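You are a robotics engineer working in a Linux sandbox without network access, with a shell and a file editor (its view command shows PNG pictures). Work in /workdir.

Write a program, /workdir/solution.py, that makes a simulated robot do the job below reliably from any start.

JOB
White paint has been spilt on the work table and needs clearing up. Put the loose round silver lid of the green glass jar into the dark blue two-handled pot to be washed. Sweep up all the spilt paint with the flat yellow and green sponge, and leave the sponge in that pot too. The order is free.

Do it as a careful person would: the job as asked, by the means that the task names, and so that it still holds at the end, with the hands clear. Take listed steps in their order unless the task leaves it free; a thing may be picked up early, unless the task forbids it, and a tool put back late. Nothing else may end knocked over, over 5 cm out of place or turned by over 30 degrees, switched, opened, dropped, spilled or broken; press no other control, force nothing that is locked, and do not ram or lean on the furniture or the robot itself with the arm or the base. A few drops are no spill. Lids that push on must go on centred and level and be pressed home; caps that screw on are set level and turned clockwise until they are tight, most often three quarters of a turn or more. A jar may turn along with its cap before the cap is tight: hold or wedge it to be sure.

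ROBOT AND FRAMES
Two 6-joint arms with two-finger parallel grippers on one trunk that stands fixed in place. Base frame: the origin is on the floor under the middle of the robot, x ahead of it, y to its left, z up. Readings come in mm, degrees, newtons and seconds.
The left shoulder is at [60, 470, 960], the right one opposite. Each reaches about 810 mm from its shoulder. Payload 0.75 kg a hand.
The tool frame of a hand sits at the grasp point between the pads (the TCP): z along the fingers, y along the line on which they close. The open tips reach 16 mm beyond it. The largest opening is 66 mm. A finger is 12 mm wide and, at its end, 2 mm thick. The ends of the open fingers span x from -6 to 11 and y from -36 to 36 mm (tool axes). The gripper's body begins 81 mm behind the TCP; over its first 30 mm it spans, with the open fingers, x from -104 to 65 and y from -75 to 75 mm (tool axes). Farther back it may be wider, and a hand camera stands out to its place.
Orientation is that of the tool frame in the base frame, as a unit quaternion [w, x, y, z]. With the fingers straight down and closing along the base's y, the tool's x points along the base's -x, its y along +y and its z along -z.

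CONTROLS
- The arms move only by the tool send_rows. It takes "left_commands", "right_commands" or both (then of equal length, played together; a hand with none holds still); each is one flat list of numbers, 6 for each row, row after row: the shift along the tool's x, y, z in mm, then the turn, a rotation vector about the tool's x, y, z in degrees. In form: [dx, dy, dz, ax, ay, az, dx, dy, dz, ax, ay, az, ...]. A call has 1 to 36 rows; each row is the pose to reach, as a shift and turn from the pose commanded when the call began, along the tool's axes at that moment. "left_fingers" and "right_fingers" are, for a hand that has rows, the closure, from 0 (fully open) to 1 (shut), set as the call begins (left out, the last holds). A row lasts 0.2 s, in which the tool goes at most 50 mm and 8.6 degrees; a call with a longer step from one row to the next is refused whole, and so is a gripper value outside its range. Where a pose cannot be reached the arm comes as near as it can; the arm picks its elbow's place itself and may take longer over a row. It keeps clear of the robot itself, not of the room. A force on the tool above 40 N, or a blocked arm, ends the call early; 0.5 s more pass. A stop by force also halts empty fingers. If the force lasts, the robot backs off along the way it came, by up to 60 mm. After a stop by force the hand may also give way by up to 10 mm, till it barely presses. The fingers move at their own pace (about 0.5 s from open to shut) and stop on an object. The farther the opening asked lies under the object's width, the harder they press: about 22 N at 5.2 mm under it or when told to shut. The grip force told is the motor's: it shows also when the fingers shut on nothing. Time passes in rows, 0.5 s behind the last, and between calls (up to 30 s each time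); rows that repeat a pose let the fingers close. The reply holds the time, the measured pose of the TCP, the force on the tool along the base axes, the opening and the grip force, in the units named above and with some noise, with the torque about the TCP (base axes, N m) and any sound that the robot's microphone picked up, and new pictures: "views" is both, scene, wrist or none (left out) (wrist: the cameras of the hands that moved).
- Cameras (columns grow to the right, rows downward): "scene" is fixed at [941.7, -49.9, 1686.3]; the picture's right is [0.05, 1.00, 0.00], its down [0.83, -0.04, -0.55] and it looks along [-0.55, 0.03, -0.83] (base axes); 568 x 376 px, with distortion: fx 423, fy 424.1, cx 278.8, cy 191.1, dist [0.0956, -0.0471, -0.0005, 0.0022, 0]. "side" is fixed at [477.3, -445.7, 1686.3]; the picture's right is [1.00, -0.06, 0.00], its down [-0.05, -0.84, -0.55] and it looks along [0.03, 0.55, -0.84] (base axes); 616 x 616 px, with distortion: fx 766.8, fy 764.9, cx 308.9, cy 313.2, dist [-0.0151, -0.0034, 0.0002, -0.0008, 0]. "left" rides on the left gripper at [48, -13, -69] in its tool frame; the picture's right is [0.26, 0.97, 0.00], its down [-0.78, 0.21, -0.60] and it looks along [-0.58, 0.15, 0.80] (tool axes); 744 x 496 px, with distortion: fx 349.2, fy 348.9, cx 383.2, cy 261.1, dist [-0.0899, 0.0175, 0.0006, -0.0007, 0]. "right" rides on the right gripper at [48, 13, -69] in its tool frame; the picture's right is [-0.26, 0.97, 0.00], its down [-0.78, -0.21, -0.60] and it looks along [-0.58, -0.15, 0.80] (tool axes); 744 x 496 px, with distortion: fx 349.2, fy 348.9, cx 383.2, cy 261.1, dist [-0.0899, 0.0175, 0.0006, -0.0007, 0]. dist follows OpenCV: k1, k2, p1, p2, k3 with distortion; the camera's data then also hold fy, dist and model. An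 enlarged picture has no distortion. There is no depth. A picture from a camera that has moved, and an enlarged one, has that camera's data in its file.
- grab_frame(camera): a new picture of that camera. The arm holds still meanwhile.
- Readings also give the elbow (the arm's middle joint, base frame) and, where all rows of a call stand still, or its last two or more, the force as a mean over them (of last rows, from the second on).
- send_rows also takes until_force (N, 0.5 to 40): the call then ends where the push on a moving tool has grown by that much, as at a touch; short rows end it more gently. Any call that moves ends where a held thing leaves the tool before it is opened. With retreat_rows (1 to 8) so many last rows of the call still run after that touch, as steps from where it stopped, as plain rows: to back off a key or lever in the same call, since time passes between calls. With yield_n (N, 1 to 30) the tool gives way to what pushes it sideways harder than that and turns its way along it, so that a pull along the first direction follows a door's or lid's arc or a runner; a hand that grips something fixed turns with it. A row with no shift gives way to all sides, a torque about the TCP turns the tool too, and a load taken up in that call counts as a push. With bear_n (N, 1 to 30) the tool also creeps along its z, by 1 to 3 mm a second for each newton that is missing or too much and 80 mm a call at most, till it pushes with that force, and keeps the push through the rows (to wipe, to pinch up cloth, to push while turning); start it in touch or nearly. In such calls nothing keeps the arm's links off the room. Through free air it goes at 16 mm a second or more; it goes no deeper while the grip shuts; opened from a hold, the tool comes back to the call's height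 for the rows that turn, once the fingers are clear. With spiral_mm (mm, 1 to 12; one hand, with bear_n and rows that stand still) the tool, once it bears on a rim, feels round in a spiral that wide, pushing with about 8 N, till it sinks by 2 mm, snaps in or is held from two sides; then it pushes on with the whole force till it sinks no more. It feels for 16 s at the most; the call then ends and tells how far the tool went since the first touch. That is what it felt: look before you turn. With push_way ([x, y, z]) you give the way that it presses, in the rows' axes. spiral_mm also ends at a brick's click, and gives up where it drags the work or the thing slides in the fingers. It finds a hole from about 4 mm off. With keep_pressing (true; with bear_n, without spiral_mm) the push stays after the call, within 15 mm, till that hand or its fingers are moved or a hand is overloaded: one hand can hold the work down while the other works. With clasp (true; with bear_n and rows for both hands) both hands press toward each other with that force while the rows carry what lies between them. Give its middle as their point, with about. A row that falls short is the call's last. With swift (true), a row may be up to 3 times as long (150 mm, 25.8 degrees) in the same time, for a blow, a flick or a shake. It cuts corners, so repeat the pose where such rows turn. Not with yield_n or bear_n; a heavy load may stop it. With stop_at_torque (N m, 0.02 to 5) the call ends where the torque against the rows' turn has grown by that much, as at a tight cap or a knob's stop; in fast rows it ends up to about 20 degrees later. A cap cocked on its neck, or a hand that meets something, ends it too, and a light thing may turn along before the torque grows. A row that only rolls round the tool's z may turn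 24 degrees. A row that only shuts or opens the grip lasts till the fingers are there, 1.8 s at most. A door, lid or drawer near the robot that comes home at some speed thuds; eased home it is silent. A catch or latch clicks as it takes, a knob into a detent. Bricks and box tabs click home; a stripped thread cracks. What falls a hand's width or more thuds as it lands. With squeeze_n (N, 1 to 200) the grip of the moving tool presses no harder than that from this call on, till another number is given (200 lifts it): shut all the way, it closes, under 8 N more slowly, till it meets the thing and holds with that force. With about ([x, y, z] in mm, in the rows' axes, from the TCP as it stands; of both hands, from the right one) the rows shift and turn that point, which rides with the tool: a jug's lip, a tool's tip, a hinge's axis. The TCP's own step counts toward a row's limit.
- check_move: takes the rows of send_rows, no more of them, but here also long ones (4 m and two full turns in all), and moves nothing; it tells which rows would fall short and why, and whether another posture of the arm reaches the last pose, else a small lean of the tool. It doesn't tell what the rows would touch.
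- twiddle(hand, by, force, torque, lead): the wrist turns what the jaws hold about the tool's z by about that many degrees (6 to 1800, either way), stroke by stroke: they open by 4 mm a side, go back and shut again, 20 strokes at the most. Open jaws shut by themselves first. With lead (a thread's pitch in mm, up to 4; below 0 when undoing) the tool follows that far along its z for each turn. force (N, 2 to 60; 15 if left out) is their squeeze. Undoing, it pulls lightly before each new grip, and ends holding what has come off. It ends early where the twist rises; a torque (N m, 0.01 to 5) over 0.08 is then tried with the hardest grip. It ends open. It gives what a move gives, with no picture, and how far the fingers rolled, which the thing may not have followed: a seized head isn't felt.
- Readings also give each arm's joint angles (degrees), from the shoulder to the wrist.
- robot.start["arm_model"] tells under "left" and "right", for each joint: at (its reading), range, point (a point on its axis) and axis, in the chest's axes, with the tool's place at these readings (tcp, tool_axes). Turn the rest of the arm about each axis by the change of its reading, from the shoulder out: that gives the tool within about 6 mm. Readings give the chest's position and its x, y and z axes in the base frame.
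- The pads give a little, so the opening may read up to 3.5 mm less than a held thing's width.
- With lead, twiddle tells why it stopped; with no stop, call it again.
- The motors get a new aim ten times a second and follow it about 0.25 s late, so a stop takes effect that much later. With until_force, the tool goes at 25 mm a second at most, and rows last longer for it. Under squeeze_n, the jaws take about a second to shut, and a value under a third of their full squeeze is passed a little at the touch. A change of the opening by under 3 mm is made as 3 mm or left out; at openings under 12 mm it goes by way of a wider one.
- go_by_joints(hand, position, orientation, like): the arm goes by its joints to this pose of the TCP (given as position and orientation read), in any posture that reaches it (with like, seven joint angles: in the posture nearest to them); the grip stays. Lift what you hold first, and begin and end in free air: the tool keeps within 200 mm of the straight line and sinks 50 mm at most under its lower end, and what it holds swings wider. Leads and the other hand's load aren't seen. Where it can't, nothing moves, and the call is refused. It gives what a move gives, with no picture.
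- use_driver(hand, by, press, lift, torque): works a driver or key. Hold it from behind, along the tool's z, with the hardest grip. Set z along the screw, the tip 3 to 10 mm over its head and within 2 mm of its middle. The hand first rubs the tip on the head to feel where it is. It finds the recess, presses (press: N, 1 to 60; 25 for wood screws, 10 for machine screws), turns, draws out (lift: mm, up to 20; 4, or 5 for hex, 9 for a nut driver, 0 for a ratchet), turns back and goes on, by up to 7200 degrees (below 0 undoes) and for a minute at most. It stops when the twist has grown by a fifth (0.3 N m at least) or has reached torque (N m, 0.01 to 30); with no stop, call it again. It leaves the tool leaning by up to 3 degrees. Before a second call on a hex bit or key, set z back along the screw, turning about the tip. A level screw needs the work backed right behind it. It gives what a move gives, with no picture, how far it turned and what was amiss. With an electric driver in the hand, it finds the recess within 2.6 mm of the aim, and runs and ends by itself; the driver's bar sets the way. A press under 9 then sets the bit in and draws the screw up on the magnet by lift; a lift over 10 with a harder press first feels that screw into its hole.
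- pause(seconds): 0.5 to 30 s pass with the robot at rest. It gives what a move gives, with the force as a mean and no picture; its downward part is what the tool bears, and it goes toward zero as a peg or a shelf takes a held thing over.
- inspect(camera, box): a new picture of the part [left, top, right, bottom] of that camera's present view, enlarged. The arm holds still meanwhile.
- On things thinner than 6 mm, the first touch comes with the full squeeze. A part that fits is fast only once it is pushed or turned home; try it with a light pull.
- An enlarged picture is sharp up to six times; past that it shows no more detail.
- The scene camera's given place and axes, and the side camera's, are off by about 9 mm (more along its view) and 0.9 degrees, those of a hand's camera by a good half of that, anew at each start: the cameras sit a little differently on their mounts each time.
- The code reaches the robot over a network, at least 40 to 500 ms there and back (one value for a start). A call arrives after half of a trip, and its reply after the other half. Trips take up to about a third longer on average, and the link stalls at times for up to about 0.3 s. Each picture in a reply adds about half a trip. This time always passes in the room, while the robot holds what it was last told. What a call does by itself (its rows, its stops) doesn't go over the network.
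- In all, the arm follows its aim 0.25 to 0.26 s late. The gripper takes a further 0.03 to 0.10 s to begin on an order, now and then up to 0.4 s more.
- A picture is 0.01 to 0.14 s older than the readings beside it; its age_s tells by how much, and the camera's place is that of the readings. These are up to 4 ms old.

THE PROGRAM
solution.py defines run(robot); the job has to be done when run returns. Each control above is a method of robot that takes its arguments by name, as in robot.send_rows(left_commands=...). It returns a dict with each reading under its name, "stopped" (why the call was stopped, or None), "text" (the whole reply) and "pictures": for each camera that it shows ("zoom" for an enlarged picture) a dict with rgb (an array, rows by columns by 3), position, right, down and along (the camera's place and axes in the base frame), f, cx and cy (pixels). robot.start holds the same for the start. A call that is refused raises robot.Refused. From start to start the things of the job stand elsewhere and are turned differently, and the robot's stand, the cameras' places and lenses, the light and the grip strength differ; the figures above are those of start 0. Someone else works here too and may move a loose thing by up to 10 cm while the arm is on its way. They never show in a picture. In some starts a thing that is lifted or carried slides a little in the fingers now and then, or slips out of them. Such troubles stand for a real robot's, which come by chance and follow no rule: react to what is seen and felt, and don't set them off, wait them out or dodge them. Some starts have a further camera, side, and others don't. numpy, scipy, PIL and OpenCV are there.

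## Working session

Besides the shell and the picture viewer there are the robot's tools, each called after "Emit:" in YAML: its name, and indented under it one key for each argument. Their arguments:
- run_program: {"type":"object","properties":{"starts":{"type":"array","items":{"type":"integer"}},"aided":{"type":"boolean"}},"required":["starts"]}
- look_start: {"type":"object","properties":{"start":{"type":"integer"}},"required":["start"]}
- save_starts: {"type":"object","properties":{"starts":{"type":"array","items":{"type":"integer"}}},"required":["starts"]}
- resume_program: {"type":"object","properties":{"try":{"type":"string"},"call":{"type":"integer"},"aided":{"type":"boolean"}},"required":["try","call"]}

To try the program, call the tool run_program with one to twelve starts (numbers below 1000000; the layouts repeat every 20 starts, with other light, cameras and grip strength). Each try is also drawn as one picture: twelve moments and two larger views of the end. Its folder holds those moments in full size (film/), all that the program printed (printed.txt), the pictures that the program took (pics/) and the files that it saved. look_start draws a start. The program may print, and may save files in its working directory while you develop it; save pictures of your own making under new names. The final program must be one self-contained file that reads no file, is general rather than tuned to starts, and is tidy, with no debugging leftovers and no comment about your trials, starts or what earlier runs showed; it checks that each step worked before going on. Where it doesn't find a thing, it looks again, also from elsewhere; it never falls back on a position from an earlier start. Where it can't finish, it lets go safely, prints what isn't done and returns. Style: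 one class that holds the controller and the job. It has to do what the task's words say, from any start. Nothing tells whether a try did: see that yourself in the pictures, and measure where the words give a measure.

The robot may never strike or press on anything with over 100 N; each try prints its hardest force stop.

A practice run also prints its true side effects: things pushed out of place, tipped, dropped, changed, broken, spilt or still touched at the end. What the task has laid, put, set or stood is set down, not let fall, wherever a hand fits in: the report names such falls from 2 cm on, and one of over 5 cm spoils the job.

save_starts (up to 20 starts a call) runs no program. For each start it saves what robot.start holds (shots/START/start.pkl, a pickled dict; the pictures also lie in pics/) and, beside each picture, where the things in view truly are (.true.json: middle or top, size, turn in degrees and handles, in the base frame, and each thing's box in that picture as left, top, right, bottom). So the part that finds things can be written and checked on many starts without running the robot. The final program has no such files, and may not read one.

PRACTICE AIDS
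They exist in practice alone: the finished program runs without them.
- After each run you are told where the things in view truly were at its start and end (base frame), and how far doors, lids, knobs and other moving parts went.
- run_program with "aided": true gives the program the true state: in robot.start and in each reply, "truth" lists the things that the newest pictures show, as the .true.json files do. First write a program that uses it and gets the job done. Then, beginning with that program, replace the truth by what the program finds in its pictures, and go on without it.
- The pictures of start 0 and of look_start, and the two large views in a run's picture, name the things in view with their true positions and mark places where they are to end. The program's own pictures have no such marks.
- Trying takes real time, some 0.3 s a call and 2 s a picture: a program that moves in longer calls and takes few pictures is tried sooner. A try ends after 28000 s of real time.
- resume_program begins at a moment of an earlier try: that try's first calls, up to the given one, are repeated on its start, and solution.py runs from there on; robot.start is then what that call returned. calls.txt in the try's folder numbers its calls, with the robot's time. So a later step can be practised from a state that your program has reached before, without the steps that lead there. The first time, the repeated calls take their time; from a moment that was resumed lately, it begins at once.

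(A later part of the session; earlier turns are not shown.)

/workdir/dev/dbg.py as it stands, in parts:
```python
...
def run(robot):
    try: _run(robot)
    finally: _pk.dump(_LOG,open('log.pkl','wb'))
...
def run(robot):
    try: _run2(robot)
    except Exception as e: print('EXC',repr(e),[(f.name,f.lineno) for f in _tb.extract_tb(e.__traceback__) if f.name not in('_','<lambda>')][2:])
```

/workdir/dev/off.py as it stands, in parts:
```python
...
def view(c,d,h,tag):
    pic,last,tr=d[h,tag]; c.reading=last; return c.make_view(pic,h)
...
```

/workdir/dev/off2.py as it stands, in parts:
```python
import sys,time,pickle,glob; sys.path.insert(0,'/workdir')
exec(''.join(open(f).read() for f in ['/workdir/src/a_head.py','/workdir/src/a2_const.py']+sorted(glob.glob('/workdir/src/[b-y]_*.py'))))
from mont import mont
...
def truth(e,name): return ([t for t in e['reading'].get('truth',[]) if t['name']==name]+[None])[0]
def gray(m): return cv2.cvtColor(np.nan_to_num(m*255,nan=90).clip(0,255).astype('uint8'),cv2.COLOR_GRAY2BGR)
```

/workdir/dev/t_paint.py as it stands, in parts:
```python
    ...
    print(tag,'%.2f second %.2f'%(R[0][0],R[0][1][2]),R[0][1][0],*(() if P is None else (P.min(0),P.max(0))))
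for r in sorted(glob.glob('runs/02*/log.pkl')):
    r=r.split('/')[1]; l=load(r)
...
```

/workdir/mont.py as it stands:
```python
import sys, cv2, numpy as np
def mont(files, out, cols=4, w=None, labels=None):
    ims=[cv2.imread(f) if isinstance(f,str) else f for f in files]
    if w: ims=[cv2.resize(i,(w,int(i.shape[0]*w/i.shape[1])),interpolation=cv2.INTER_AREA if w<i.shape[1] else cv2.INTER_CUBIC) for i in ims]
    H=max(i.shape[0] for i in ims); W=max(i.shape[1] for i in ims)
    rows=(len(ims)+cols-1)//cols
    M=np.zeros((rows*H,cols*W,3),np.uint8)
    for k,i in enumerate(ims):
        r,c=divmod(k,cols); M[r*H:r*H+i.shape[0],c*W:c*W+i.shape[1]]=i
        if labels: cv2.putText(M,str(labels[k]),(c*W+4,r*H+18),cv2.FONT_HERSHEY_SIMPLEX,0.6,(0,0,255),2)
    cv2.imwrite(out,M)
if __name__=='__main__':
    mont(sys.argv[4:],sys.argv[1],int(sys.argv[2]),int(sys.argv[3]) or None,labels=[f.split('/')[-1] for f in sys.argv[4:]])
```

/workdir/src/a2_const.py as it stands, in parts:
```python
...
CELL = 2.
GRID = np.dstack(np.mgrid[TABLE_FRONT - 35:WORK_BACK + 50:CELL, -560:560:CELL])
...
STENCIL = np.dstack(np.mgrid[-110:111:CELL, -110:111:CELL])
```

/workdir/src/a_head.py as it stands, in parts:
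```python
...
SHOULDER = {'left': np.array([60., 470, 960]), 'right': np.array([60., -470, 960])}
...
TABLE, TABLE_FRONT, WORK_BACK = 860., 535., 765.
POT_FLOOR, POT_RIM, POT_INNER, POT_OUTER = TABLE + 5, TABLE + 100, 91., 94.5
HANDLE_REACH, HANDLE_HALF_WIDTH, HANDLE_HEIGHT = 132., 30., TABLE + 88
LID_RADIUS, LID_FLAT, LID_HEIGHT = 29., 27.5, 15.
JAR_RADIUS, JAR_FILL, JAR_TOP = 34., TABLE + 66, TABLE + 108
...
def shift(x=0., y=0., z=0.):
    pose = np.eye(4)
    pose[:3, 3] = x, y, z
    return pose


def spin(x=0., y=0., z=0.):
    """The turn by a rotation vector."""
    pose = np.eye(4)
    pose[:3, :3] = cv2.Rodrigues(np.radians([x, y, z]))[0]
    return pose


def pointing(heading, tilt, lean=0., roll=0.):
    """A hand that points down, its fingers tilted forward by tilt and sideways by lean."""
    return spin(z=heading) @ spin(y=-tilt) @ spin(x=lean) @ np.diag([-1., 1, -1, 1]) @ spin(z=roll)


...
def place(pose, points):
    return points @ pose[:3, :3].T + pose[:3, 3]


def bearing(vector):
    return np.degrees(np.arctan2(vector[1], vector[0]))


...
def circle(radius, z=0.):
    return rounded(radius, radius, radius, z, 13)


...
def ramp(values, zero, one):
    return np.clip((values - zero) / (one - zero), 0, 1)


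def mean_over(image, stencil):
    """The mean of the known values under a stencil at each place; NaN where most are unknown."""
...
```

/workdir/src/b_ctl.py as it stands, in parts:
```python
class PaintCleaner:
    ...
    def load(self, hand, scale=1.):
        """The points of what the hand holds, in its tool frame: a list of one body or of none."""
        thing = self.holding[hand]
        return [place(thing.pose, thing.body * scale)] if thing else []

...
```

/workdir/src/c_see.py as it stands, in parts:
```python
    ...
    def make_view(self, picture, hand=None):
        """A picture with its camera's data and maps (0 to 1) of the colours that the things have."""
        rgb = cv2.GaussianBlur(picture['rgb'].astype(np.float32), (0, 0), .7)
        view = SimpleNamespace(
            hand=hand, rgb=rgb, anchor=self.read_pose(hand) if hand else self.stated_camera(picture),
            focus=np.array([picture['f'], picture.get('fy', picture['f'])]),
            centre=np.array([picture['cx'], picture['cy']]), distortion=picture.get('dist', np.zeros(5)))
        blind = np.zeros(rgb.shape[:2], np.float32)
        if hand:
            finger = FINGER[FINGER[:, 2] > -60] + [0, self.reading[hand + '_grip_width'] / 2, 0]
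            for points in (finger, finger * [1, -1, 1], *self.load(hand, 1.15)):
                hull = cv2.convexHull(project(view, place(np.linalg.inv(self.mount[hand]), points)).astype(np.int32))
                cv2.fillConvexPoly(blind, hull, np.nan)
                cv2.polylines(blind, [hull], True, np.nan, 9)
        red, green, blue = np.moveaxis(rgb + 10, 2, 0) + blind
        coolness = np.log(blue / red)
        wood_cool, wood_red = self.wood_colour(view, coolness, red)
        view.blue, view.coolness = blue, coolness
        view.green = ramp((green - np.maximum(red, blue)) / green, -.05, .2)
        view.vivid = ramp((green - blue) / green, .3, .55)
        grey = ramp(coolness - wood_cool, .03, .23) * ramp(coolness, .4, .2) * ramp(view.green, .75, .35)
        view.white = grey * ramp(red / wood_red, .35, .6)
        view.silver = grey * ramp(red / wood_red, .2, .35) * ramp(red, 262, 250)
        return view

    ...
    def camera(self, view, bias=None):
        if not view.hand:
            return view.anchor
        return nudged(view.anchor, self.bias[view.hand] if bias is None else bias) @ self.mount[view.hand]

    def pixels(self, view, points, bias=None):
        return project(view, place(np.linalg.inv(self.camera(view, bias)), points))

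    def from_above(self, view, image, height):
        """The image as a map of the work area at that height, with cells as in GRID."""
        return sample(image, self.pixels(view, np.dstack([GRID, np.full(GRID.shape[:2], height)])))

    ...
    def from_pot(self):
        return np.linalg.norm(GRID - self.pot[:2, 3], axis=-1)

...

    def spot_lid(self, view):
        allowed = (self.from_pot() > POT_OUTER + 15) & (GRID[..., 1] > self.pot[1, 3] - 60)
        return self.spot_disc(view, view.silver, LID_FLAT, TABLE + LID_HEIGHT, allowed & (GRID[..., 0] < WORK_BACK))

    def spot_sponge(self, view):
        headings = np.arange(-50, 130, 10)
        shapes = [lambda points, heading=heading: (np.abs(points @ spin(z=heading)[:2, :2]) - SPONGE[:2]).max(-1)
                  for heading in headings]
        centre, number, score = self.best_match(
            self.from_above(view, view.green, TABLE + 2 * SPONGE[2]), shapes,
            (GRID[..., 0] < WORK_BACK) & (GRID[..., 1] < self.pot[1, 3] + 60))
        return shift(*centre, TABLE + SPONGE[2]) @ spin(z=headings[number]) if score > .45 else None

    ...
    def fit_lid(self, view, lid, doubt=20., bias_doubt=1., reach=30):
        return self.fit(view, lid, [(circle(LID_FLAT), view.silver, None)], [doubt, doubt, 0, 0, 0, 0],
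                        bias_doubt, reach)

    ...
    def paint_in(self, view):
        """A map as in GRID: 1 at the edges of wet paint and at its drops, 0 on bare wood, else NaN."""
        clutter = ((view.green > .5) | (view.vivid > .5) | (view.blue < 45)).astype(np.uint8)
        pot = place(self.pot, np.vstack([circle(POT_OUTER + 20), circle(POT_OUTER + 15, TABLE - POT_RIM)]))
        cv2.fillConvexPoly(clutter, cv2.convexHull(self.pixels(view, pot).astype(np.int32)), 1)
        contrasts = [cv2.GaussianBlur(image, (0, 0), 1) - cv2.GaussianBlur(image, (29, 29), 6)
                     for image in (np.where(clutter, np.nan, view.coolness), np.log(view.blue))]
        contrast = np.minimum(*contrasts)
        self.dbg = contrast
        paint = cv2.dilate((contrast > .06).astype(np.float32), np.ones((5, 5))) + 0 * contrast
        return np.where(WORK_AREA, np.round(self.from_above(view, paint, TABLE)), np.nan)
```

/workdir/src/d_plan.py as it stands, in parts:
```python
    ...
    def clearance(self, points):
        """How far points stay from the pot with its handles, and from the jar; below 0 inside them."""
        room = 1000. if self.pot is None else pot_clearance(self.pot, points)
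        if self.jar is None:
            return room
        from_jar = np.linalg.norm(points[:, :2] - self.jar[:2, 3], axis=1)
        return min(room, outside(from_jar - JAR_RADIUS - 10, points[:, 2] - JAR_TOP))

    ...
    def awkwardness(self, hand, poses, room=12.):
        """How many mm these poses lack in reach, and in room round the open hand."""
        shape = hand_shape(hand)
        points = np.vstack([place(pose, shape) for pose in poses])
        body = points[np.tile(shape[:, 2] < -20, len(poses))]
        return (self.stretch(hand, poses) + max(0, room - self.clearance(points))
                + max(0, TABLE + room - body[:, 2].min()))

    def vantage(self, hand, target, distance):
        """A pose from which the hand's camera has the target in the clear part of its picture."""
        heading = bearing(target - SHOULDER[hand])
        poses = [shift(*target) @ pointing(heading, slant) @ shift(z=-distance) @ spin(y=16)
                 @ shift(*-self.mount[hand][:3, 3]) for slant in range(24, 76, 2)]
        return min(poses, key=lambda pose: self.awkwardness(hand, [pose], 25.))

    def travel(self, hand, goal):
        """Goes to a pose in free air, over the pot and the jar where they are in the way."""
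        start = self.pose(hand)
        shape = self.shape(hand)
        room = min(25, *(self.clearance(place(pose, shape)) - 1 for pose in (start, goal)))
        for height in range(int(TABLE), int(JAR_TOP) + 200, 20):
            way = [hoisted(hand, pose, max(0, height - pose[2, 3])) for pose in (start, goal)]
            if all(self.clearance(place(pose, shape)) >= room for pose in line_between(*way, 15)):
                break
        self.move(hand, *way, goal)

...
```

View /workdir/view/a.png

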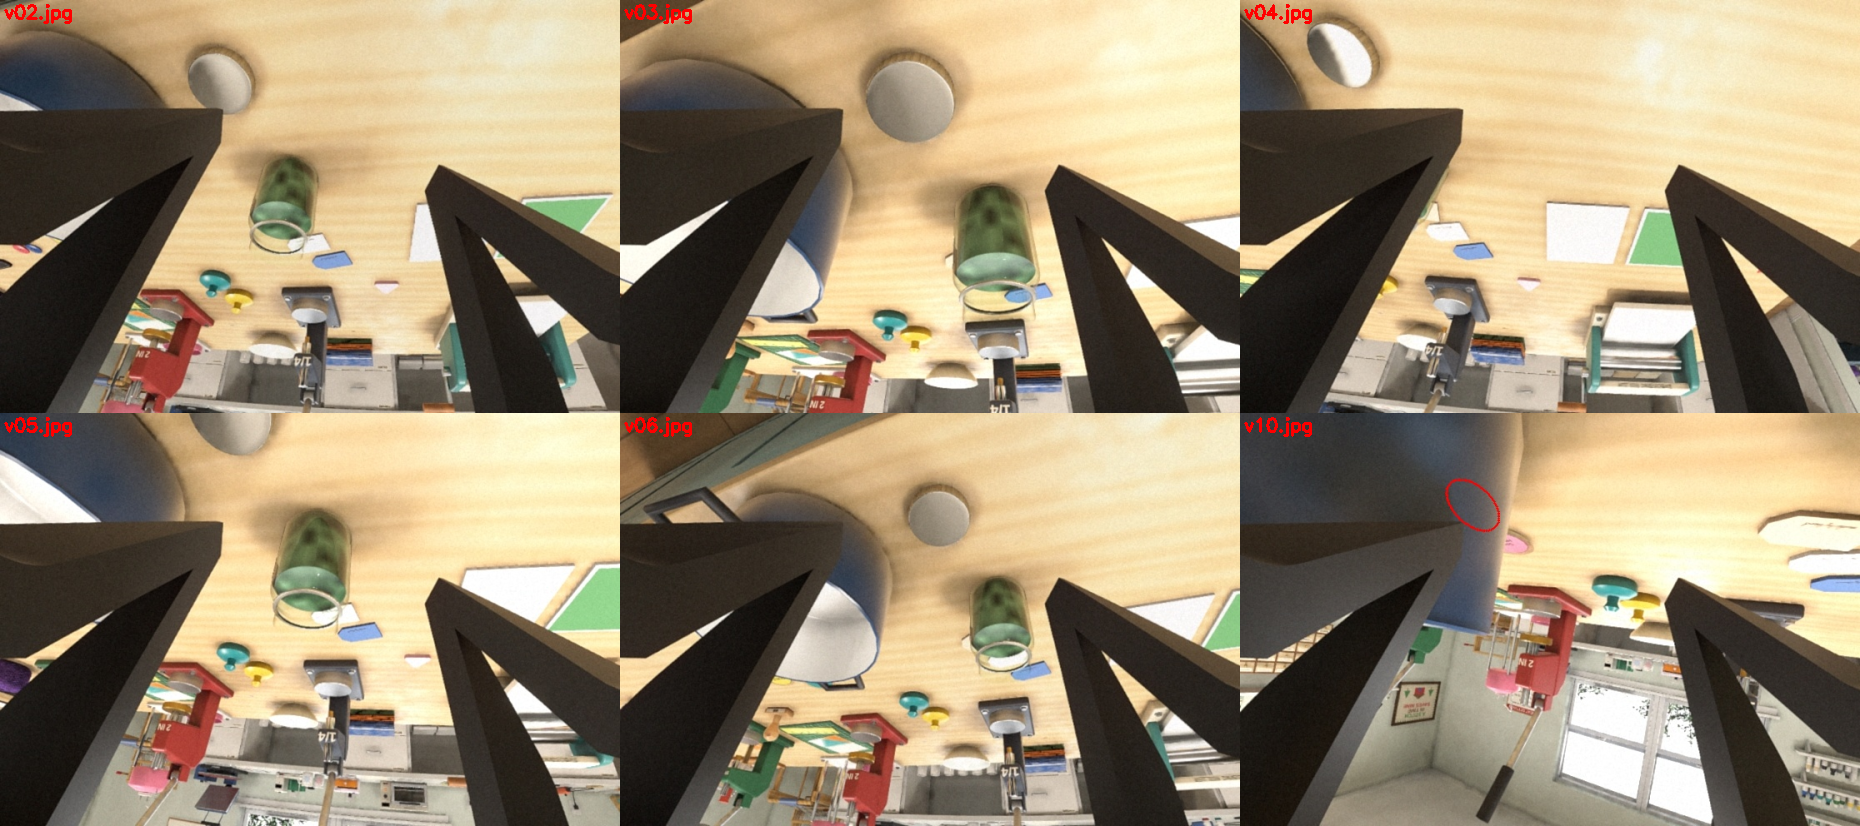

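```bash
cd /workdir && cat > /tmp/t1.py <<'E'
from dev.off2 import *
l=load('022_start40')
ims=[]
for k in (1,2,3,6):
    c,v=at(l[k]); print(k,c.wood_colours)
    t=truth(l[k],'jar lid') or [x['name'] for x in l[k]['reading'].get('truth',[])]
    p=c.pixels(v,np.array([[592,182,875.],[592,262,860.]])).astype(int)
    for x,y in p:
        if 0<=x<744 and 0<=y<496: print('  ',x,y,v.rgb[y,x],'cool %.2f'%v.coolness[y,x],'sil %.2f'%v.silver[y,x], 'green %.2f'%v.green[y,x])
    cv2.imwrite('/tmp/s%d.png'%k,gray(v.silver)); ims.append('/tmp/s%d.png'%k)
import subprocess; subprocess.run(['python3','mont.py','view/a.png','2','620']+ims)
E
python3 /tmp/t1.py 2>&1 || PYTHONPATH=/workdir python3 /tmp/t1.py
```

```text
1 {'left': [(np.float32(-0.2831709), np.float32(250.99141)), (np.float32(-0.29037875), np.float32(259.21127)), (np.float32(-0.29037875), np.float32(259.21127))], 'right': []}
   678 30 [234.3 220.4 199.9] cool -0.15 sil 0.54 green 0.00
2 {'left': [(np.float32(-0.2831709), np.float32(250.99141)), (np.float32(-0.29037875), np.float32(259.21127)), (np.float32(-0.3718735), np.float32(244.85889))], 'right': []}
   261 96 [174.2 161.8 143.7] cool -0.18 sil 0.40 green 0.00
   371 76 [237.9 216.8 169.3] cool -0.32 sil 0.00 green 0.00
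3 {'left': [(np.float32(-0.2831709), np.float32(250.99141)), (np.float32(-0.29037875), np.float32(259.21127)), (np.float32(-0.3718735), np.float32(244.85889))], 'right': []}
   344 126 [152.3 140.6 121.1] cool -0.21 sil 0.23 green 0.00
   494 84 [254.  227.8 177.9] cool -0.34 sil 0.00 green 0.00
6 {'left': [(np.float32(-0.2831709), np.float32(250.99141)), (np.float32(-0.29037875), np.float32(259.21127)), (np.float32(-0.3718735), np.float32(244.85889))], 'right': []}
   378 129 [151.4 138.  119.9] cool -0.22 sil 0.22 green 0.00
   481 97 [243.3 216.2 167.6] cool -0.36 sil 0.00 green 0.00
```

View /workdir/view/a.png

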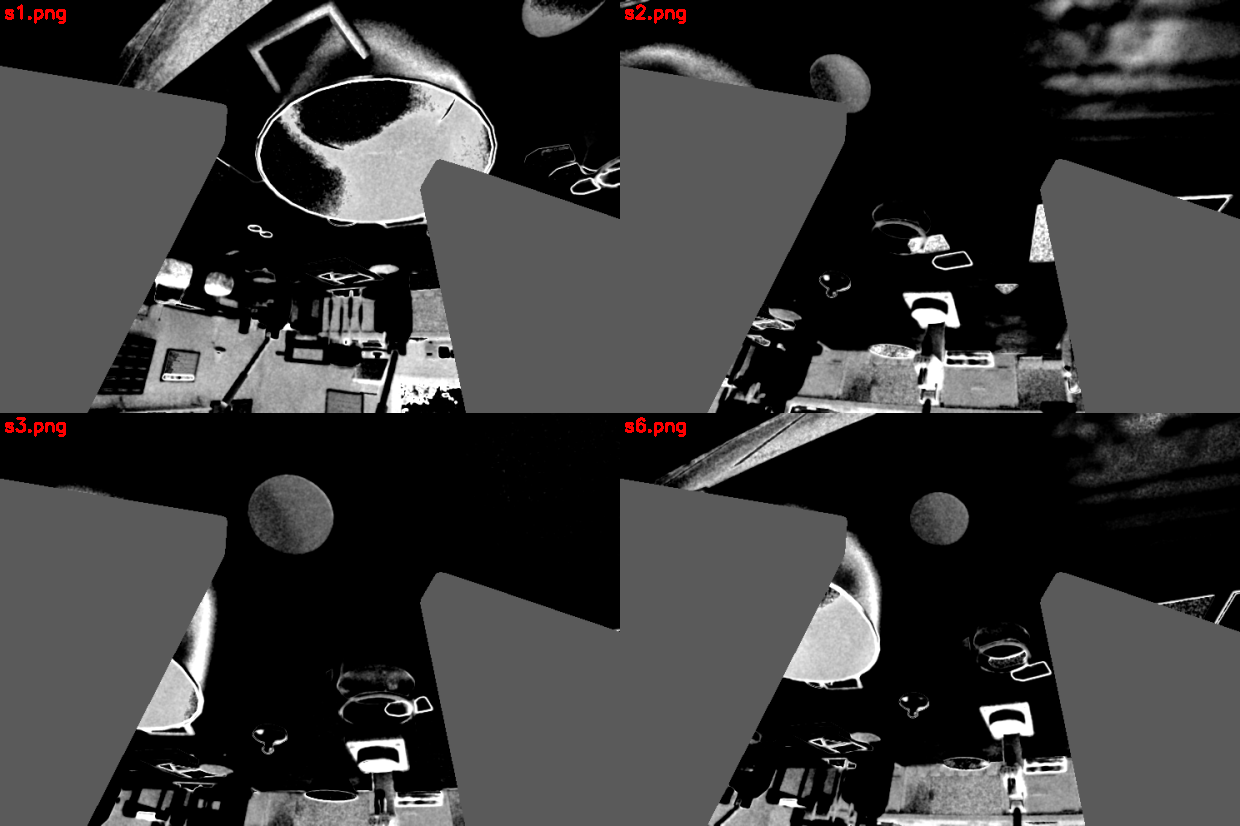

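```bash
cd /workdir && ls runs | tr '\n' ' '; du -sh runs; df -h . | tail -1; ls dev; cat dev/t_in2.py | head -40; python3 - <<'E'
import pickle
l=pickle.load(open('/workdir/runs/022_start40/log.pkl','rb'))
print(l[2]['reading'].get('truth'))
E
```

```text
002_start5 003_start5 004_start0 004_start13 004_start14 004_start16 004_start17 004_start3 004_start7 004_start9 005_start0 005_start13 005_start3 005_start7 006_start13 006_start3 007_start0 007_start13 007_start14 007_start3 007_start7 007_start9 008_start0 008_start3 008_start7 009_start0 009_start13 009_start14 009_start3 009_start7 009_start9 010_start0 010_start13 010_start14 010_start3 010_start7 010_start9 011_start0 011_start14 011_start7 011_start9 012_start9 013_start0 013_start14 013_start17 013_start5 013_start7 013_start9 014_start14 014_start17 014_start5 014_start9 015_start20 015_start21 015_start22 015_start27 015_start30 015_start33 016_start20 016_start21 016_start33 016_start34 017_start21 017_start27 017_start30 018_start21 018_start27 018_start30 019_start21 019_start30 020_start21 020_start30 021_start21 021_start23 021_start24 021_start25 021_start26 021_start28 022_start21 022_start28 022_start29 022_start31 022_start32 022_start33 022_start35 022_start36 022_start38 022_start40 3.1G	runs
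/dev/vda        252G  4.6G   77G   6% /
a2.py
a3.py
a4.py
a5.py
data.py
dbg.py
e1.py
e10.py
e11.py
e2.py
e3.py
e4.py
e5.py
e6.py
e7.py
e8.py
e9.py
ed.py
fing.py
kin.py
lib0.py
lib1.py
lib2.py
off.py
off2.py
opt.py
opt2.py
opt3.py
opt4.py
plot.py
pv.py
sp.py
sp2.py
t1.py
t2.py
t3.py
t4.py
t_in.py
t_in2.py
t_in3.py
t_lay.py
t_paint.py
t_rel.py
t_rim.py
t_rim2.py
t_rim3.py
vis0.py
x1.py
x2.py
from dev.off2 import *
import collections
R=collections.defaultdict(list)
for r in sorted(sum((glob.glob('runs/%s*/log.pkl'%p) for p in sys.argv[1:]),[])):
    r=r.split('/')[1]; l=load(r)
    for k,e in enumerate(l):
        h=e['hand']
        if not h or e['pot'] is None or e['holding'][h] or 'dist' not in e['pic']: continue
        p=e['reading'][h+'_position']
        if p[2]<1020 or p[0]>540 or not (40 if h=='left' else -100)<p[1]<200 or e['reading'][h+'_grip_width']<60: continue
        u=truth(e,'jar lid'); t=truth(e,'enamel dye pot'); s=truth(e,'sponge')
        if t is None: continue
        inn=lambda u: u is not None and np.hypot(*np.subtract(u['centre'],t['centre'])[:2])<90
        c,v=at(e); P=c.settle_on(v,c.spot_pot(v),c.fit_pot,bias_doubt=2.)
        if P is None: continue
        c.pot=P; c.pot_view=v; q=[0,0]
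        o=c.fit; ob=c.best_match
        def f(*a,**kw): x=o(*a,**kw); q[1]=x[2]; return x
        def b(*a,**kw): x=ob(*a,**kw); q[0]=x[2]; return x
        c.fit=f; c.best_match=b; L=c.lid_in_pot()
        sp=np.nanmean(ramp(c.within_pot(np.maximum(v.vivid,v.green)),.4,.6))
        R[(inn(u),inn(s))].append((q[0],q[1],sp,r,k,h))
for key,x in R.items():
    a=np.array([y[:3] for y in x])*100; print(key,len(x),'min',a.min(0),'max',a.max(0),'worst',[x[np.argmin(a[:,0]) if key[0] else np.argmax(a[:,0])][3:]],[x[np.argmax(a[:,2])][3:]])
[{'name': 'jar lid', 'centre': [590.0, 180.0, 867.0], 'size': [58.0, 57.0, 15.0], 'yaw': 90.0, 'tilt': 0, 'foot_top_z': [860.0, 875.0]}, {'name': 'enamel dye pot', 'centre': [611.0, 17.0, 910.0], 'size': [272.0, 189.0, 100.0], 'yaw': 174.0, 'tilt': 0, 'foot_top_z': [860.0, 960.0]}, {'name': 'sponge', 'centre': [600.0, -140.0, 876.0], 'corners': [[555.0, -110.0, 889.0], [555.0, -170.0, 863.0], [645.0, -170.0, 863.0], [645.0, -110.0, 863.0]], 'top_z': 892.0}, {'name': 'pigment jar', 'centre': [714.0, 214.0, 914.0], 'size': [68.0, 68.0, 108.0], 'yaw': 19.0, 'tilt': 0, 'foot_top_z': [860.0, 968.0]}, {'name': 'plywood hang tag', 'centre': [800.0, 179.0, 862.0], 'size': [62.0, 40.0, 4.0], 'yaw': -101.0, 'tilt': 0, 'foot_top_z': [860.0, 864.0]}, {'name': 'plywood hang tag', 'centre': [850.0, 209.0, 862.0], 'size': [62.0, 40.0, 4.0], 'yaw': -79.0, 'tilt': 0, 'foot_top_z': [860.0, 864.0]}, {'name': 'embossing folder', 'centre': [840.0, 420.0, 862.0], 'size': [110.0, 135.0, 5.0], 'yaw': 90.0, 'tilt': 0, 'foot_top_z': [860.0, 865.0]}, {'name': 'plywood hang tag', 'centre': [900.0, 239.0, 862.0], 'size': [62.0, 40.0, 4.0], 'yaw': -75.0, 'tilt': 0, 'foot_top_z': [860.0, 864.0]}, {'name': 'embossing folder', 'centre': [840.0, 550.0, 862.0], 'size': [110.0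, 135.0, 5.0], 'yaw': 90.0, 'tilt': 0, 'foot_top_z': [860.0, 865.0]}]
```

```bash
cd /workdir && cat > dev/mk_lidset.py <<'E'
from dev.off2 import *
out=[]
for r in sorted(glob.glob('runs/01[3-9]*/log.pkl')+glob.glob('runs/02*/log.pkl')+glob.glob('runs/03*/log.pkl')):
    r=r.split('/')[1]
    try: l=load(r)
    except Exception as ex: print(r,ex); continue
    n=0
    for k,e in enumerate(l):
        if e['hand']=='right' or e['pot'] is None or e['holding'].get('left') or 'dist' not in e['pic']: continue
        u=truth(e,'jar lid'); t=truth(e,'enamel dye pot')
        if u is None: continue
        if np.hypot(*np.subtract(u['centre'][:2],e['pot'][:2,3]))<100: continue
        if e['hand'] and e['reading']['left_grip_width']<60: continue
        e=dict(e); e['run']=(r,k); out.append(e); n+=1
    print(r,n,end='; ')
pickle.dump(out,open('/tmp/lidset.pkl','wb')); print(len(out))
E
python3 -m dev.mk_lidset
```

```text
013_start0 0; 013_start14 0; 013_start17 0; 013_start5 0; 013_start7 0; 013_start9 0; 014_start14 4; 014_start17 4; 014_start5 4; 014_start9 4; 015_start20 4; 015_start21 4; 015_start22 4; 015_start27 4; 015_start30 4; 015_start33 4; 016_start20 3; 016_start21 1; 016_start33 2; 016_start34 2; 017_start21 2; 017_start27 2; 017_start30 2; 018_start21 5; 018_start27 5; 018_start30 5; 019_start21 5; 019_start30 5; 020_start21 7; 020_start30 7; 021_start21 7; 021_start23 7; 021_start24 7; 021_start25 7; 021_start26 7; 021_start28 19; 022_start21 7; 022_start28 8; 022_start29 11; 022_start31 7; 022_start32 7; 022_start33 7; 022_start35 7; 022_start36 11; 022_start38 7; 022_start40 63; 282
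```

```bash
cd /workdir && cat > dev/t_lid.py <<'E'
from dev.off2 import *
S=pickle.load(open('/tmp/lidset.pkl','rb'))
def pot_mask(c,v,image):
    pot=place(c.pot,np.vstack([circle(POT_OUTER+6),circle(POT_OUTER+3,TABLE-POT_RIM)]))
    return cv2.fillConvexPoly(image.copy(),cv2.convexHull(c.pixels(v,pot).astype(np.int32)),np.nan)
def edge_score(c,v,lo=.02,hi=.08):
    img=np.where((v.green>.5)|(v.blue<40),np.nan,v.coolness).astype(np.float32)
    m=c.from_above(v,pot_mask(c,v,img),TABLE+LID_HEIGHT)
    m=cv2.blur(m,(2,2))
    steps=[]
    for u in circle(1.)[::2,:2]:
        a,b=(np.roll(m,-np.round(u*r/CELL).astype(int),(0,1)) for r in (LID_FLAT-6,LID_FLAT+7))
        steps.append(ramp(a-b,lo,hi)-ramp(b-a,lo,hi))
    steps=np.array(steps); known=np.isfinite(steps).sum(0)
    return np.nansum(steps,0)/np.maximum(known,.7*len(steps))
rows=[]
for e in S:
    c,v=at(e); u=np.array(truth(e,'jar lid')['centre'][:2])
    allowed=(c.from_pot()>POT_OUTER+15)&(GRID[...,1]>c.pot[1,3]-60)&(GRID[...,0]<WORK_BACK)
    near=np.linalg.norm(GRID-u,axis=-1)<45
    sc=np.where(allowed,edge_score(c,v),0)
    sil=c.from_above(v,v.silver,TABLE+LID_HEIGHT); d=np.linalg.norm(STENCIL,axis=-1)-LID_FLAT
    old=np.where(allowed,np.nan_to_num(mean_over(sil,d<-4)-mean_over(sil,(d>4)&(d<14))),0)
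    vis=np.isfinite(sil[np.linalg.norm(GRID-u,axis=-1)<28]).mean()
    rows.append((e['run'],e['hand'],vis,sc[near].max(),sc[~near].max(),old[near].max(),old[~near].max(),GRID[np.unravel_index(np.argmax(np.where(near,0,sc)),sc.shape)]))
a=np.array([r[2:7] for r in rows]); ok=a[:,0]>.85
np.set_printoptions(precision=2)
print('n',len(a),ok.sum())
for j,n in ((1,'new true'),(3,'old true')): print(n,np.percentile(a[ok,j],[0,2,5,10,25,50]))
for j,n in ((2,'new false'),(4,'old false')): print(n,np.percentile(a[:,j],[50,75,90,95,98,100]))
print('low true'); [print(' ',r[:2],np.array(r[2:7]),r[7]) for r in sorted([r for r in rows if r[2]>.85],key=lambda r:r[3])[:12]]
print('high false'); [print(' ',r[:2],np.array(r[2:7]),r[7]) for r in sorted(rows,key=lambda r:-r[4])[:12]]
E
python3 -m dev.t_lid
```

```text
n 282 223
new true [0. 0. 0. 0. 0. 0.]
old true [0.07 0.26 0.31 0.34 0.75 0.96]
new false [0.   0.   0.   0.   0.08 0.24]
old false [0.38 0.49 0.57 0.63 0.67 0.79]
low true
  (('014_start14', 2), 'left') [1.   0.   0.   1.   0.43] [ 500. -560.]
  (('014_start14', 3), 'left') [1.   0.   0.   1.   0.38] [ 500. -560.]
  (('014_start14', 4), 'left') [1.   0.   0.   0.98 0.34] [ 500. -560.]
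  (('014_start17', 2), 'left') [1.   0.   0.   1.   0.61] [ 500. -560.]
  (('014_start17', 3), 'left') [1.   0.   0.   1.   0.36] [ 500. -560.]
  (('014_start17', 4), 'left') [1.   0.   0.   0.97 0.38] [ 500. -560.]
  (('014_start5', 2), 'left') [1.   0.   0.   1.   0.46] [ 500. -560.]
  (('014_start5', 3), 'left') [1.   0.   0.   1.   0.34] [ 500. -560.]
  (('014_start5', 4), 'left') [1.   0.   0.   0.98 0.48] [ 500. -560.]
  (('014_start9', 2), 'left') [1.   0.   0.   1.   0.19] [ 500. -560.]
  (('014_start9', 3), 'left') [1.   0.   0.   0.99 0.44] [ 500. -560.]
  (('014_start9', 4), 'left') [1.   0.   0.   0.88 0.41] [ 500. -560.]
high false
  (('022_start40', 50), None) [1.   0.   0.24 0.5  0.58] [520. 558.]
  (('022_start40', 40), None) [1.   0.   0.23 0.92 0.45] [518. 558.]
  (('022_start40', 9), None) [1.   0.   0.23 0.52 0.53] [520. 558.]
  (('022_start40', 26), None) [1.   0.   0.23 0.57 0.57] [520. 558.]
  (('022_start40', 78), 'left') [0.   0.   0.19 0.   0.  ] [542. 558.]
  (('016_start34', 9), None) [1.   0.   0.14 1.   0.37] [534. 558.]
  (('017_start30', 9), 'left') [0.   0.   0.04 0.   0.39] [536. 558.]
  (('014_start14', 1), 'left') [0.  0.  0.  0.  0.3] [ 500. -560.]
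  (('014_start14', 2), 'left') [1.   0.   0.   1.   0.43] [ 500. -560.]
  (('014_start14', 3), 'left') [1.   0.   0.   1.   0.38] [ 500. -560.]
  (('014_start14', 4), 'left') [1.   0.   0.   0.98 0.34] [ 500. -560.]
  (('014_start17', 1), 'left') [0.   0.   0.   0.   0.35] [ 500. -560.]
```

```bash
cd /workdir && sed -i 's/m=cv2.blur(m,(2,2))/m=cv2.GaussianBlur(m,(3,3),0)/' dev/t_lid.py && python3 -m dev.t_lid
```

```text
n 282 223
new true [0.75 0.88 0.99 1.   1.   1.  ]
old true [0.07 0.26 0.31 0.34 0.75 0.96]
new false [0.57 0.65 0.72 0.76 0.79 1.  ]
old false [0.38 0.49 0.57 0.63 0.67 0.79]
low true
  (('022_start40', 26), None) [1.   0.75 0.83 0.57 0.57] [740.  14.]
  (('022_start40', 50), None) [1.   0.77 0.83 0.5  0.58] [736.  16.]
  (('022_start40', 9), None) [1.   0.79 0.76 0.52 0.53] [636. 192.]
  (('022_start40', 62), 'left') [1.   0.82 0.62 0.29 0.3 ] [580. 308.]
  (('022_start40', 53), 'left') [0.92 0.88 0.54 0.49 0.33] [764. 194.]
  (('015_start20', 3), 'left') [1.   0.89 0.6  0.98 0.54] [748. 192.]
  (('022_start40', 82), 'left') [1.   0.92 0.59 0.51 0.33] [578. 310.]
  (('022_start40', 76), 'left') [1.   0.93 0.56 0.47 0.29] [576. 308.]
  (('022_start40', 29), 'left') [0.98 0.97 0.56 0.54 0.31] [762. 194.]
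  (('016_start21', 1), 'left') [0.89 0.99 0.48 0.43 0.18] [558.  36.]
  (('018_start21', 8), 'left') [1.   0.99 0.65 1.   0.38] [682. 228.]
  (('021_start28', 1), 'left') [0.99 0.99 0.47 0.82 0.46] [764. 208.]
high false
  (('016_start20', 10), None) [1.   1.   1.   0.1  0.37] [630. 158.]
  (('022_start40', 26), None) [1.   0.75 0.83 0.57 0.57] [740.  14.]
  (('022_start40', 50), None) [1.   0.77 0.83 0.5  0.58] [736.  16.]
  (('022_start32', 8), 'left') [1.   1.   0.79 0.97 0.34] [684. 234.]
  (('022_start31', 6), 'left') [1.   1.   0.79 0.95 0.22] [728. 536.]
  (('021_start26', 3), 'left') [1.   1.   0.79 1.   0.32] [586. 364.]
  (('021_start24', 8), 'left') [1.   1.   0.79 0.99 0.53] [686. 220.]
  (('021_start26', 7), 'left') [1.   1.   0.78 1.   0.52] [584. 362.]
  (('021_start28', 14), 'left') [1.   1.   0.77 0.71 0.51] [662. 232.]
  (('022_start40', 23), 'left') [1.   1.   0.77 0.32 0.34] [764. 444.]
  (('022_start40', 39), None) [1.   1.   0.77 0.07 0.3 ] [642. 216.]
  (('022_start40', 46), 'left') [0.39 0.71 0.77 0.33 0.09] [716. 218.]
```

```bash
cd /workdir && cat > dev/t_lid.py <<'E'
from dev.off2 import *
import warnings; warnings.simplefilter('ignore')
S=pickle.load(open('/tmp/lidset.pkl','rb'))
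def pot_mask(c,v,image):
    pot=place(c.pot,np.vstack([circle(POT_OUTER+6),circle(POT_OUTER+3,TABLE-POT_RIM)]))
    return cv2.fillConvexPoly(image.copy(),cv2.convexHull(c.pixels(v,pot).astype(np.int32)),np.nan)
def steps_of(c,v,ri=6,ro=7):
    img=np.where((v.green>.5)|(v.blue<40),np.nan,v.coolness).astype(np.float32)
    m=c.from_above(v,pot_mask(c,v,img),TABLE+LID_HEIGHT)
    m=cv2.GaussianBlur(m,(3,3),0)
    A=[];B=[]
    for u in circle(1.)[::2,:2]:
        a,b=(np.roll(m,-np.round(u*r/CELL).astype(int),(0,1)) for r in (LID_FLAT-ri,LID_FLAT+ro))
        A.append(a);B.append(b)
    return np.array(A),np.array(B)
def sc_ramp(st,lo,hi,k=.7):
    s=ramp(st,lo,hi); return np.nansum(s,0)/np.maximum(np.isfinite(s).sum(0),k*len(s))
V={'r4-10':lambda A,B:sc_ramp(A-B,.04,.10),'r5-12':lambda A,B:sc_ramp(A-B,.05,.12),'r6-14':lambda A,B:sc_ramp(A-B,.06,.14),
   'r4-10k8':lambda A,B:sc_ramp(A-B,.04,.10,.8),
   'min-in':lambda A,B:sc_ramp(np.fmin.reduce(A,0)-B,.03,.09),
   'min-in2':lambda A,B:sc_ramp(np.fmin.reduce(A,0)-B+0*A,.02,.08),
   }
R={k:[] for k in V}
for e in S:
    if e['run']==('016_start20',10): continue
    c,v=at(e); u=np.array(truth(e,'jar lid')['centre'][:2])
    allowed=(c.from_pot()>POT_OUTER+15)&(GRID[...,1]>c.pot[1,3]-60)&(GRID[...,0]<WORK_BACK)&(GRID[...,0]>TABLE_FRONT)
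    near=np.linalg.norm(GRID-u,axis=-1)<45
    sil=c.from_above(v,v.silver,TABLE+LID_HEIGHT)
    vis=np.isfinite(sil[np.linalg.norm(GRID-u,axis=-1)<28]).mean()
    A,B=steps_of(c,v)
    for k,f in V.items():
        sc=np.where(allowed,f(A,B),0)
        R[k].append((e['run'],e['hand'],vis,sc[near].max(),sc[~near].max(),GRID[np.unravel_index(np.argmax(np.where(near,0,sc)),sc.shape)]))
np.set_printoptions(precision=2)
for k,rows in R.items():
    a=np.array([r[2:5] for r in rows]); ok=a[:,0]>.85
    print(k,'true',np.percentile(a[ok,1],[0,2,5,10,25,50]),'false',np.percentile(a[:,2],[50,75,90,95,98,100]),'wrong',np.sum(ok&(a[:,2]>a[:,1])))
    print('   ',[(r[0],round(r[3],2)) for r in sorted([r for r in rows if r[2]>.85],key=lambda r:r[3])[:4]],[(r[0],round(r[4],2),r[5]) for r in sorted(rows,key=lambda r:-r[4])[:4]])
E
python3 -m dev.t_lid
```

```text
r4-10 true [0.75 0.87 0.99 1.   1.   1.  ] false [0.51 0.6  0.67 0.7  0.72 0.79] wrong 0
    [(('022_start40', 62), np.float64(0.75)), (('022_start40', 26), np.float64(0.8)), (('022_start40', 9), np.float64(0.81)), (('022_start40', 50), np.float64(0.84))] [(('022_start40', 50), np.float64(0.79), array([738.,  16.])), (('022_start40', 26), np.float64(0.79), array([738.,  12.])), (('022_start40', 9), np.float64(0.78), array([646., 184.])), (('022_start40', 23), np.float64(0.77), array([764., 444.]))]
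r5-12 true [0.74 0.86 0.99 1.   1.   1.  ] false [0.46 0.57 0.64 0.67 0.71 0.77] wrong 0
    [(('022_start40', 62), np.float64(0.74)), (('022_start40', 26), np.float64(0.8)), (('022_start40', 9), np.float64(0.8)), (('022_start40', 50), np.float64(0.84))] [(('022_start40', 50), np.float64(0.77), array([738.,  16.])), (('022_start40', 23), np.float64(0.77), array([764., 444.])), (('022_start40', 26), np.float64(0.77), array([740.,  14.])), (('022_start40', 9), np.float64(0.75), array([646., 184.]))]
r6-14 true [0.73 0.85 0.98 1.   1.   1.  ] false [0.42 0.54 0.62 0.66 0.71 0.77] wrong 0
    [(('022_start40', 62), np.float64(0.73)), (('022_start40', 9), np.float64(0.8)), (('022_start40', 26), np.float64(0.8)), (('022_start40', 50), np.float64(0.82))] [(('022_start40', 50), np.float64(0.77), array([654., 172.])), (('022_start40', 23), np.float64(0.74), array([764., 444.])), (('022_start40', 26), np.float64(0.74), array([740.,  14.])), (('021_start28', 15), np.float64(0.74), array([762., 212.]))]
r4-10k8 true [0.66 0.77 0.87 0.96 1.   1.  ] false [0.48 0.57 0.64 0.67 0.71 0.72] wrong 0
    [(('022_start40', 62), np.float64(0.66)), (('022_start40', 53), np.float64(0.75)), (('015_start20', 3), np.float64(0.77)), (('022_start40', 9), np.float64(0.77))] [(('022_start40', 50), np.float64(0.72), array([738.,  16.])), (('022_start40', 26), np.float64(0.72), array([738.,  12.])), (('022_start40', 9), np.float64(0.72), array([652., 176.])), (('014_start9', 4), np.float64(0.72), array([688., 198.]))]
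min-in true [0.7  0.85 0.97 1.   1.   1.  ] false [0.51 0.66 0.81 0.82 0.88 0.96] wrong 3
    [(('022_start40', 50), np.float64(0.7)), (('022_start40', 62), np.float64(0.71)), (('022_start40', 9), np.float64(0.73)), (('022_start40', 26), np.float64(0.73))] [(('021_start28', 12), np.float64(0.96), array([680., 346.])), (('022_start40', 42), np.float64(0.95), array([698., 222.])), (('022_start32', 6), np.float64(0.91), array([670., 458.])), (('021_start28', 18), np.float64(0.91), array([680., 342.]))]
min-in2 true [0.71 0.85 0.99 1.   1.   1.  ] false [0.33 0.38 0.44 0.49 0.66 0.79] wrong 0
    [(('022_start40', 62), np.float64(0.71)), (('022_start40', 9), np.float64(0.8)), (('022_start40', 26), np.float64(0.8)), (('022_start40', 50), np.float64(0.8))] [(('022_start40', 26), np.float64(0.79), array([738.,  12.])), (('022_start40', 50), np.float64(0.78), array([734.,  14.])), (('022_start40', 9), np.float64(0.74), array([654., 174.])), (('022_start36', 3), np.float64(0.71), array([764., 492.]))]
```

```bash
cd /workdir && cat > dev/t_lid2.py <<'E'
from dev.off2 import *
import warnings; warnings.simplefilter('ignore')
S=pickle.load(open('/tmp/lidset.pkl','rb'))
R={}
for e in S:
    if not e['hand']: continue
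    c,v=at(e); u=np.array(truth(e,'jar lid')['centre'][:2])
    sil=c.from_above(v,v.silver,TABLE+LID_HEIGHT)
    vis=np.isfinite(sil[np.linalg.norm(GRID-u,axis=-1)<28]).mean()
    if vis<.85 or np.linalg.norm(c.camera(v)[:3,3]-[*u,875])>240: continue
    wc,wr=np.median(c.wood_colours['left'],0) if c.wood_colours['left'] else (-.35,220)
    red=v.rgb[...,0]+10
    base=ramp(v.coolness,.4,.2)*ramp(v.green,.75,.35)*ramp(red/wr,.2,.35)
    M={'old':v.silver,'a':ramp(v.coolness-wc,-.06,.14)*base,'b':ramp(v.coolness-wc,-.06,.14)*base*ramp(red,262,250),'c':ramp(v.coolness-wc,-.03,.2)*base,'d':ramp(v.coolness-wc,-.08,.22)*base}
    for k,m in M.items():
        v.silver=m.astype(np.float32); o=[]
        for d in ((0,0),(8,0),(-5,6),(0,-8)):
            P,b,q=c.fit_lid(v,shift(*(u+d),875)); o.append(np.r_[P[:2,3]-u,b[2]-c.bias['left'][2],q])
        R.setdefault(k,[]).append((e['run'],np.array(o)))
np.set_printoptions(precision=2)
ref=np.array([x[1] for x in R['old']])
for k,rows in R.items():
    a=np.array([x[1] for x in rows])
    print(k,len(a),'q',np.percentile(a[...,3],[0,1,2,5,10,50]),'spread',np.percentile(np.ptp(a[...,:3],axis=1).max(1),[50,90,95,100]),'vs old',np.percentile(np.abs(a-ref)[...,:3].max(2),[50,90,95]),'dz',np.median((a-ref)[...,2]),[rows[i][0] for i in np.argsort(a[...,3].min(1))[:3]])
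E
python3 -m dev.t_lid2
```

```text
old 89 q [0.61 0.64 0.81 0.84 0.86 1.  ] spread [ 0.06  0.11  0.13 18.89] vs old [0. 0. 0.] dz 0.0 [('021_start28', 14), ('021_start28', 8), ('021_start28', 20)]
a 89 q [0.92 0.92 0.93 0.99 1.   1.  ] spread [0.05 0.1  0.12 0.13] vs old [2.26 2.89 3.03] dz -2.201019674624232 [('022_start29', 13), ('021_start28', 8), ('021_start28', 14)]
b 89 q [0.35 0.54 0.8  0.82 0.95 1.  ] spread [ 0.05  0.11  0.13 37.9 ] vs old [2.24 2.8  2.92] dz -2.196971689223842 [('021_start28', 14), ('021_start28', 20), ('021_start28', 8)]
c 89 q [0.95 0.97 0.99 1.   1.   1.  ] spread [0.05 0.1  0.11 0.15] vs old [1.12 1.65 2.18] dz -1.0639017041584231 [('021_start26', 8), ('018_start21', 8), ('014_start17', 3)]
d 89 q [0.93 0.96 0.98 1.   1.   1.  ] spread [0.05 0.1  0.11 0.13] vs old [1.1  2.49 2.65] dz -1.0185557951095752 [('021_start26', 8), ('018_start21', 8), ('014_start17', 3)]
```

```bash
cd /workdir && python3 - <<'E'
from dev.ed import *
sub('src/a_head.py',"LID_RADIUS, LID_FLAT, LID_HEIGHT = 29., 27.5, 15.","LID_RADIUS, LID_FLAT, LID_HEIGHT = 29., 27.7, 15.")
sub('src/c_see.py',"""        grey = ramp(coolness - wood_cool, .03, .23) * ramp(coolness, .4, .2) * ramp(view.green, .75, .35)
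        view.white = grey * ramp(red / wood_red, .35, .6)
        view.silver = grey * ramp(red / wood_red, .2, .35) * ramp(red, 262, 250)
""","""        plain = ramp(coolness, .4, .2) * ramp(view.green, .75, .35)
        view.white = plain * ramp(coolness - wood_cool, .03, .23) * ramp(red / wood_red, .35, .6)
        view.silver = plain * ramp(coolness - wood_cool, -.03, .2) * ramp(red / wood_red, .2, .35)
""")
cut('src/c_see.py',"    def spot_lid(self, view):","    def spot_sponge",'''    def uncluttered(self, view, margin):
        """A view's coolness, with NaN at green, yellow and dark things and up to that far round the pot."""
        coolness = np.where((view.green > .5) | (view.vivid > .5) | (view.blue < 45), np.nan, view.coolness)
        pot = place(self.pot, np.vstack([circle(POT_OUTER + margin, z) for z in (0, TABLE - POT_RIM)]))
        return cv2.fillConvexPoly(coolness, cv2.convexHull(self.pixels(view, pot).astype(np.int32)), np.nan)

    def spot_lid(self, view):
        """Roughly where a disc of the lid's size is cooler in colour than the wood all round it, or None."""
        height = TABLE + LID_HEIGHT
        coolness = cv2.GaussianBlur(self.from_above(view, self.uncluttered(view, 5), height), (3, 3), 0)
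        inner, outer = (np.array([np.roll(coolness, offset, (0, 1))
                                  for offset in np.round(circle(radius / CELL)[::2, :2]).astype(int)])
                        for radius in (LID_FLAT - 6, LID_FLAT + 7))
        steps = ramp(np.fmin.reduce(inner) - outer + 0 * inner, .02, .08)
        score = np.nansum(steps, 0) / np.maximum(np.isfinite(steps).sum(0), .7 * len(steps))
        score *= (self.from_pot() > POT_OUTER + 15) & (GRID[..., 1] > -100) & (GRID[..., 0] < WORK_BACK)
        score = cv2.GaussianBlur(score, (0, 0), 1)
        return shift(*GRID.reshape(-1, 2)[np.argmax(score)], height) if score.max() > .65 else None

''')
cut('src/c_see.py',"        clutter = ((view.green","        contrast = np.minimum(*contrasts)","""        contrasts = [cv2.GaussianBlur(image, (0, 0), 1) - cv2.GaussianBlur(image, (29, 29), 6)
                     for image in (self.uncluttered(view, 18), np.log(view.blue))]
""")
cut('src/d_plan.py',"    def vantage(","    def travel(",'''    def vantage(self, hand, target, distance):
        """A pose over the things' tops from which the hand's camera has the target in its clear part."""
        heading = bearing(target - SHOULDER[hand])
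        shape = self.shape(hand)

        def pose(way):
            slant, extra = way
            return (shift(*target) @ pointing(heading, slant) @ shift(z=-distance - extra) @ spin(y=16)
                    @ shift(*-self.mount[hand][:3, 3]))

        ways = [way for way in product(range(24, 76, 2), range(0, 300, 20))
                if place(pose(way), shape)[:, 2].min() > JAR_TOP + 5]
        return pose(min(ways, key=lambda way: self.awkwardness(hand, [pose(way)], 25.) + way[1] / 5))

''')
sub('src/d_plan.py',"""        shape = self.shape(hand)
        room = min(25""","""        shape = self.shape(hand)
        if self.clearance(place(goal, shape)) < 0:
            raise RuntimeError(f'there is no room for the {hand} hand')
        room = min(25""")
E
grep -n "draw_pot_near" src/*.py; cat dev/t_paint.py | head -30
```

```text
src/e_sponge.py:24:        self.draw_pot_near(needed=np.vstack([place(pose, hand_shape(hand)) for pose in poses(way)]))
src/g_pot.py:44:    def draw_pot_near(self, lid=None, needed=None):
src/g_pot.py:103:        self.draw_pot_near()
src/h_job.py:7:                self.draw_pot_near(self.locate('left', 'lid', self.spot_lid, self.fit_lid))
from dev.off2 import *
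def test(c,v,tag):
    o=c.best_match; R=[]
    def bm(im,sh,al):
        r=o(im,sh,al); R.append((r[2],o(im,sh,al&(np.linalg.norm(GRID-r[0],axis=-1)>70)))); return r
    c.best_match=bm; P=c.spot_paint(v)
    print(tag,'%.2f second %.2f'%(R[0][0],R[0][1][2]),R[0][1][0],*(() if P is None else (P.min(0),P.max(0))))
for r in sorted(glob.glob('runs/02*/log.pkl')):
    r=r.split('/')[1]; l=load(r)
    k=[i for i,e in enumerate(l) if e['hand']=='right' and e['reading']['right_position'][1]<-200]
    if k: test(*at(l[k[0]]),r)
for s in range(20):
    S=pickle.load(open('shots/%d/start.pkl'%s,'rb')); c=PaintCleaner(SimpleNamespace(start=S)); v=c.make_view(S['pictures']['scene']); c.pot=c.spot_pot(v); test(c,v,s)Traceback (most recent call last):
  File "<stdin>", line 2, in <module>
  File "/workdir/dev/ed.py", line 2, in sub
    f='/workdir/src/'+f; s=open(f).read(); assert s.count(a)==1,(f,a,s.count(a)); open(f,'w').write(s.replace(a,b))
                           ~~~~^^^
FileNotFoundError: [Errno 2] No such file or directory: '/workdir/src/src/a_head.py'
```

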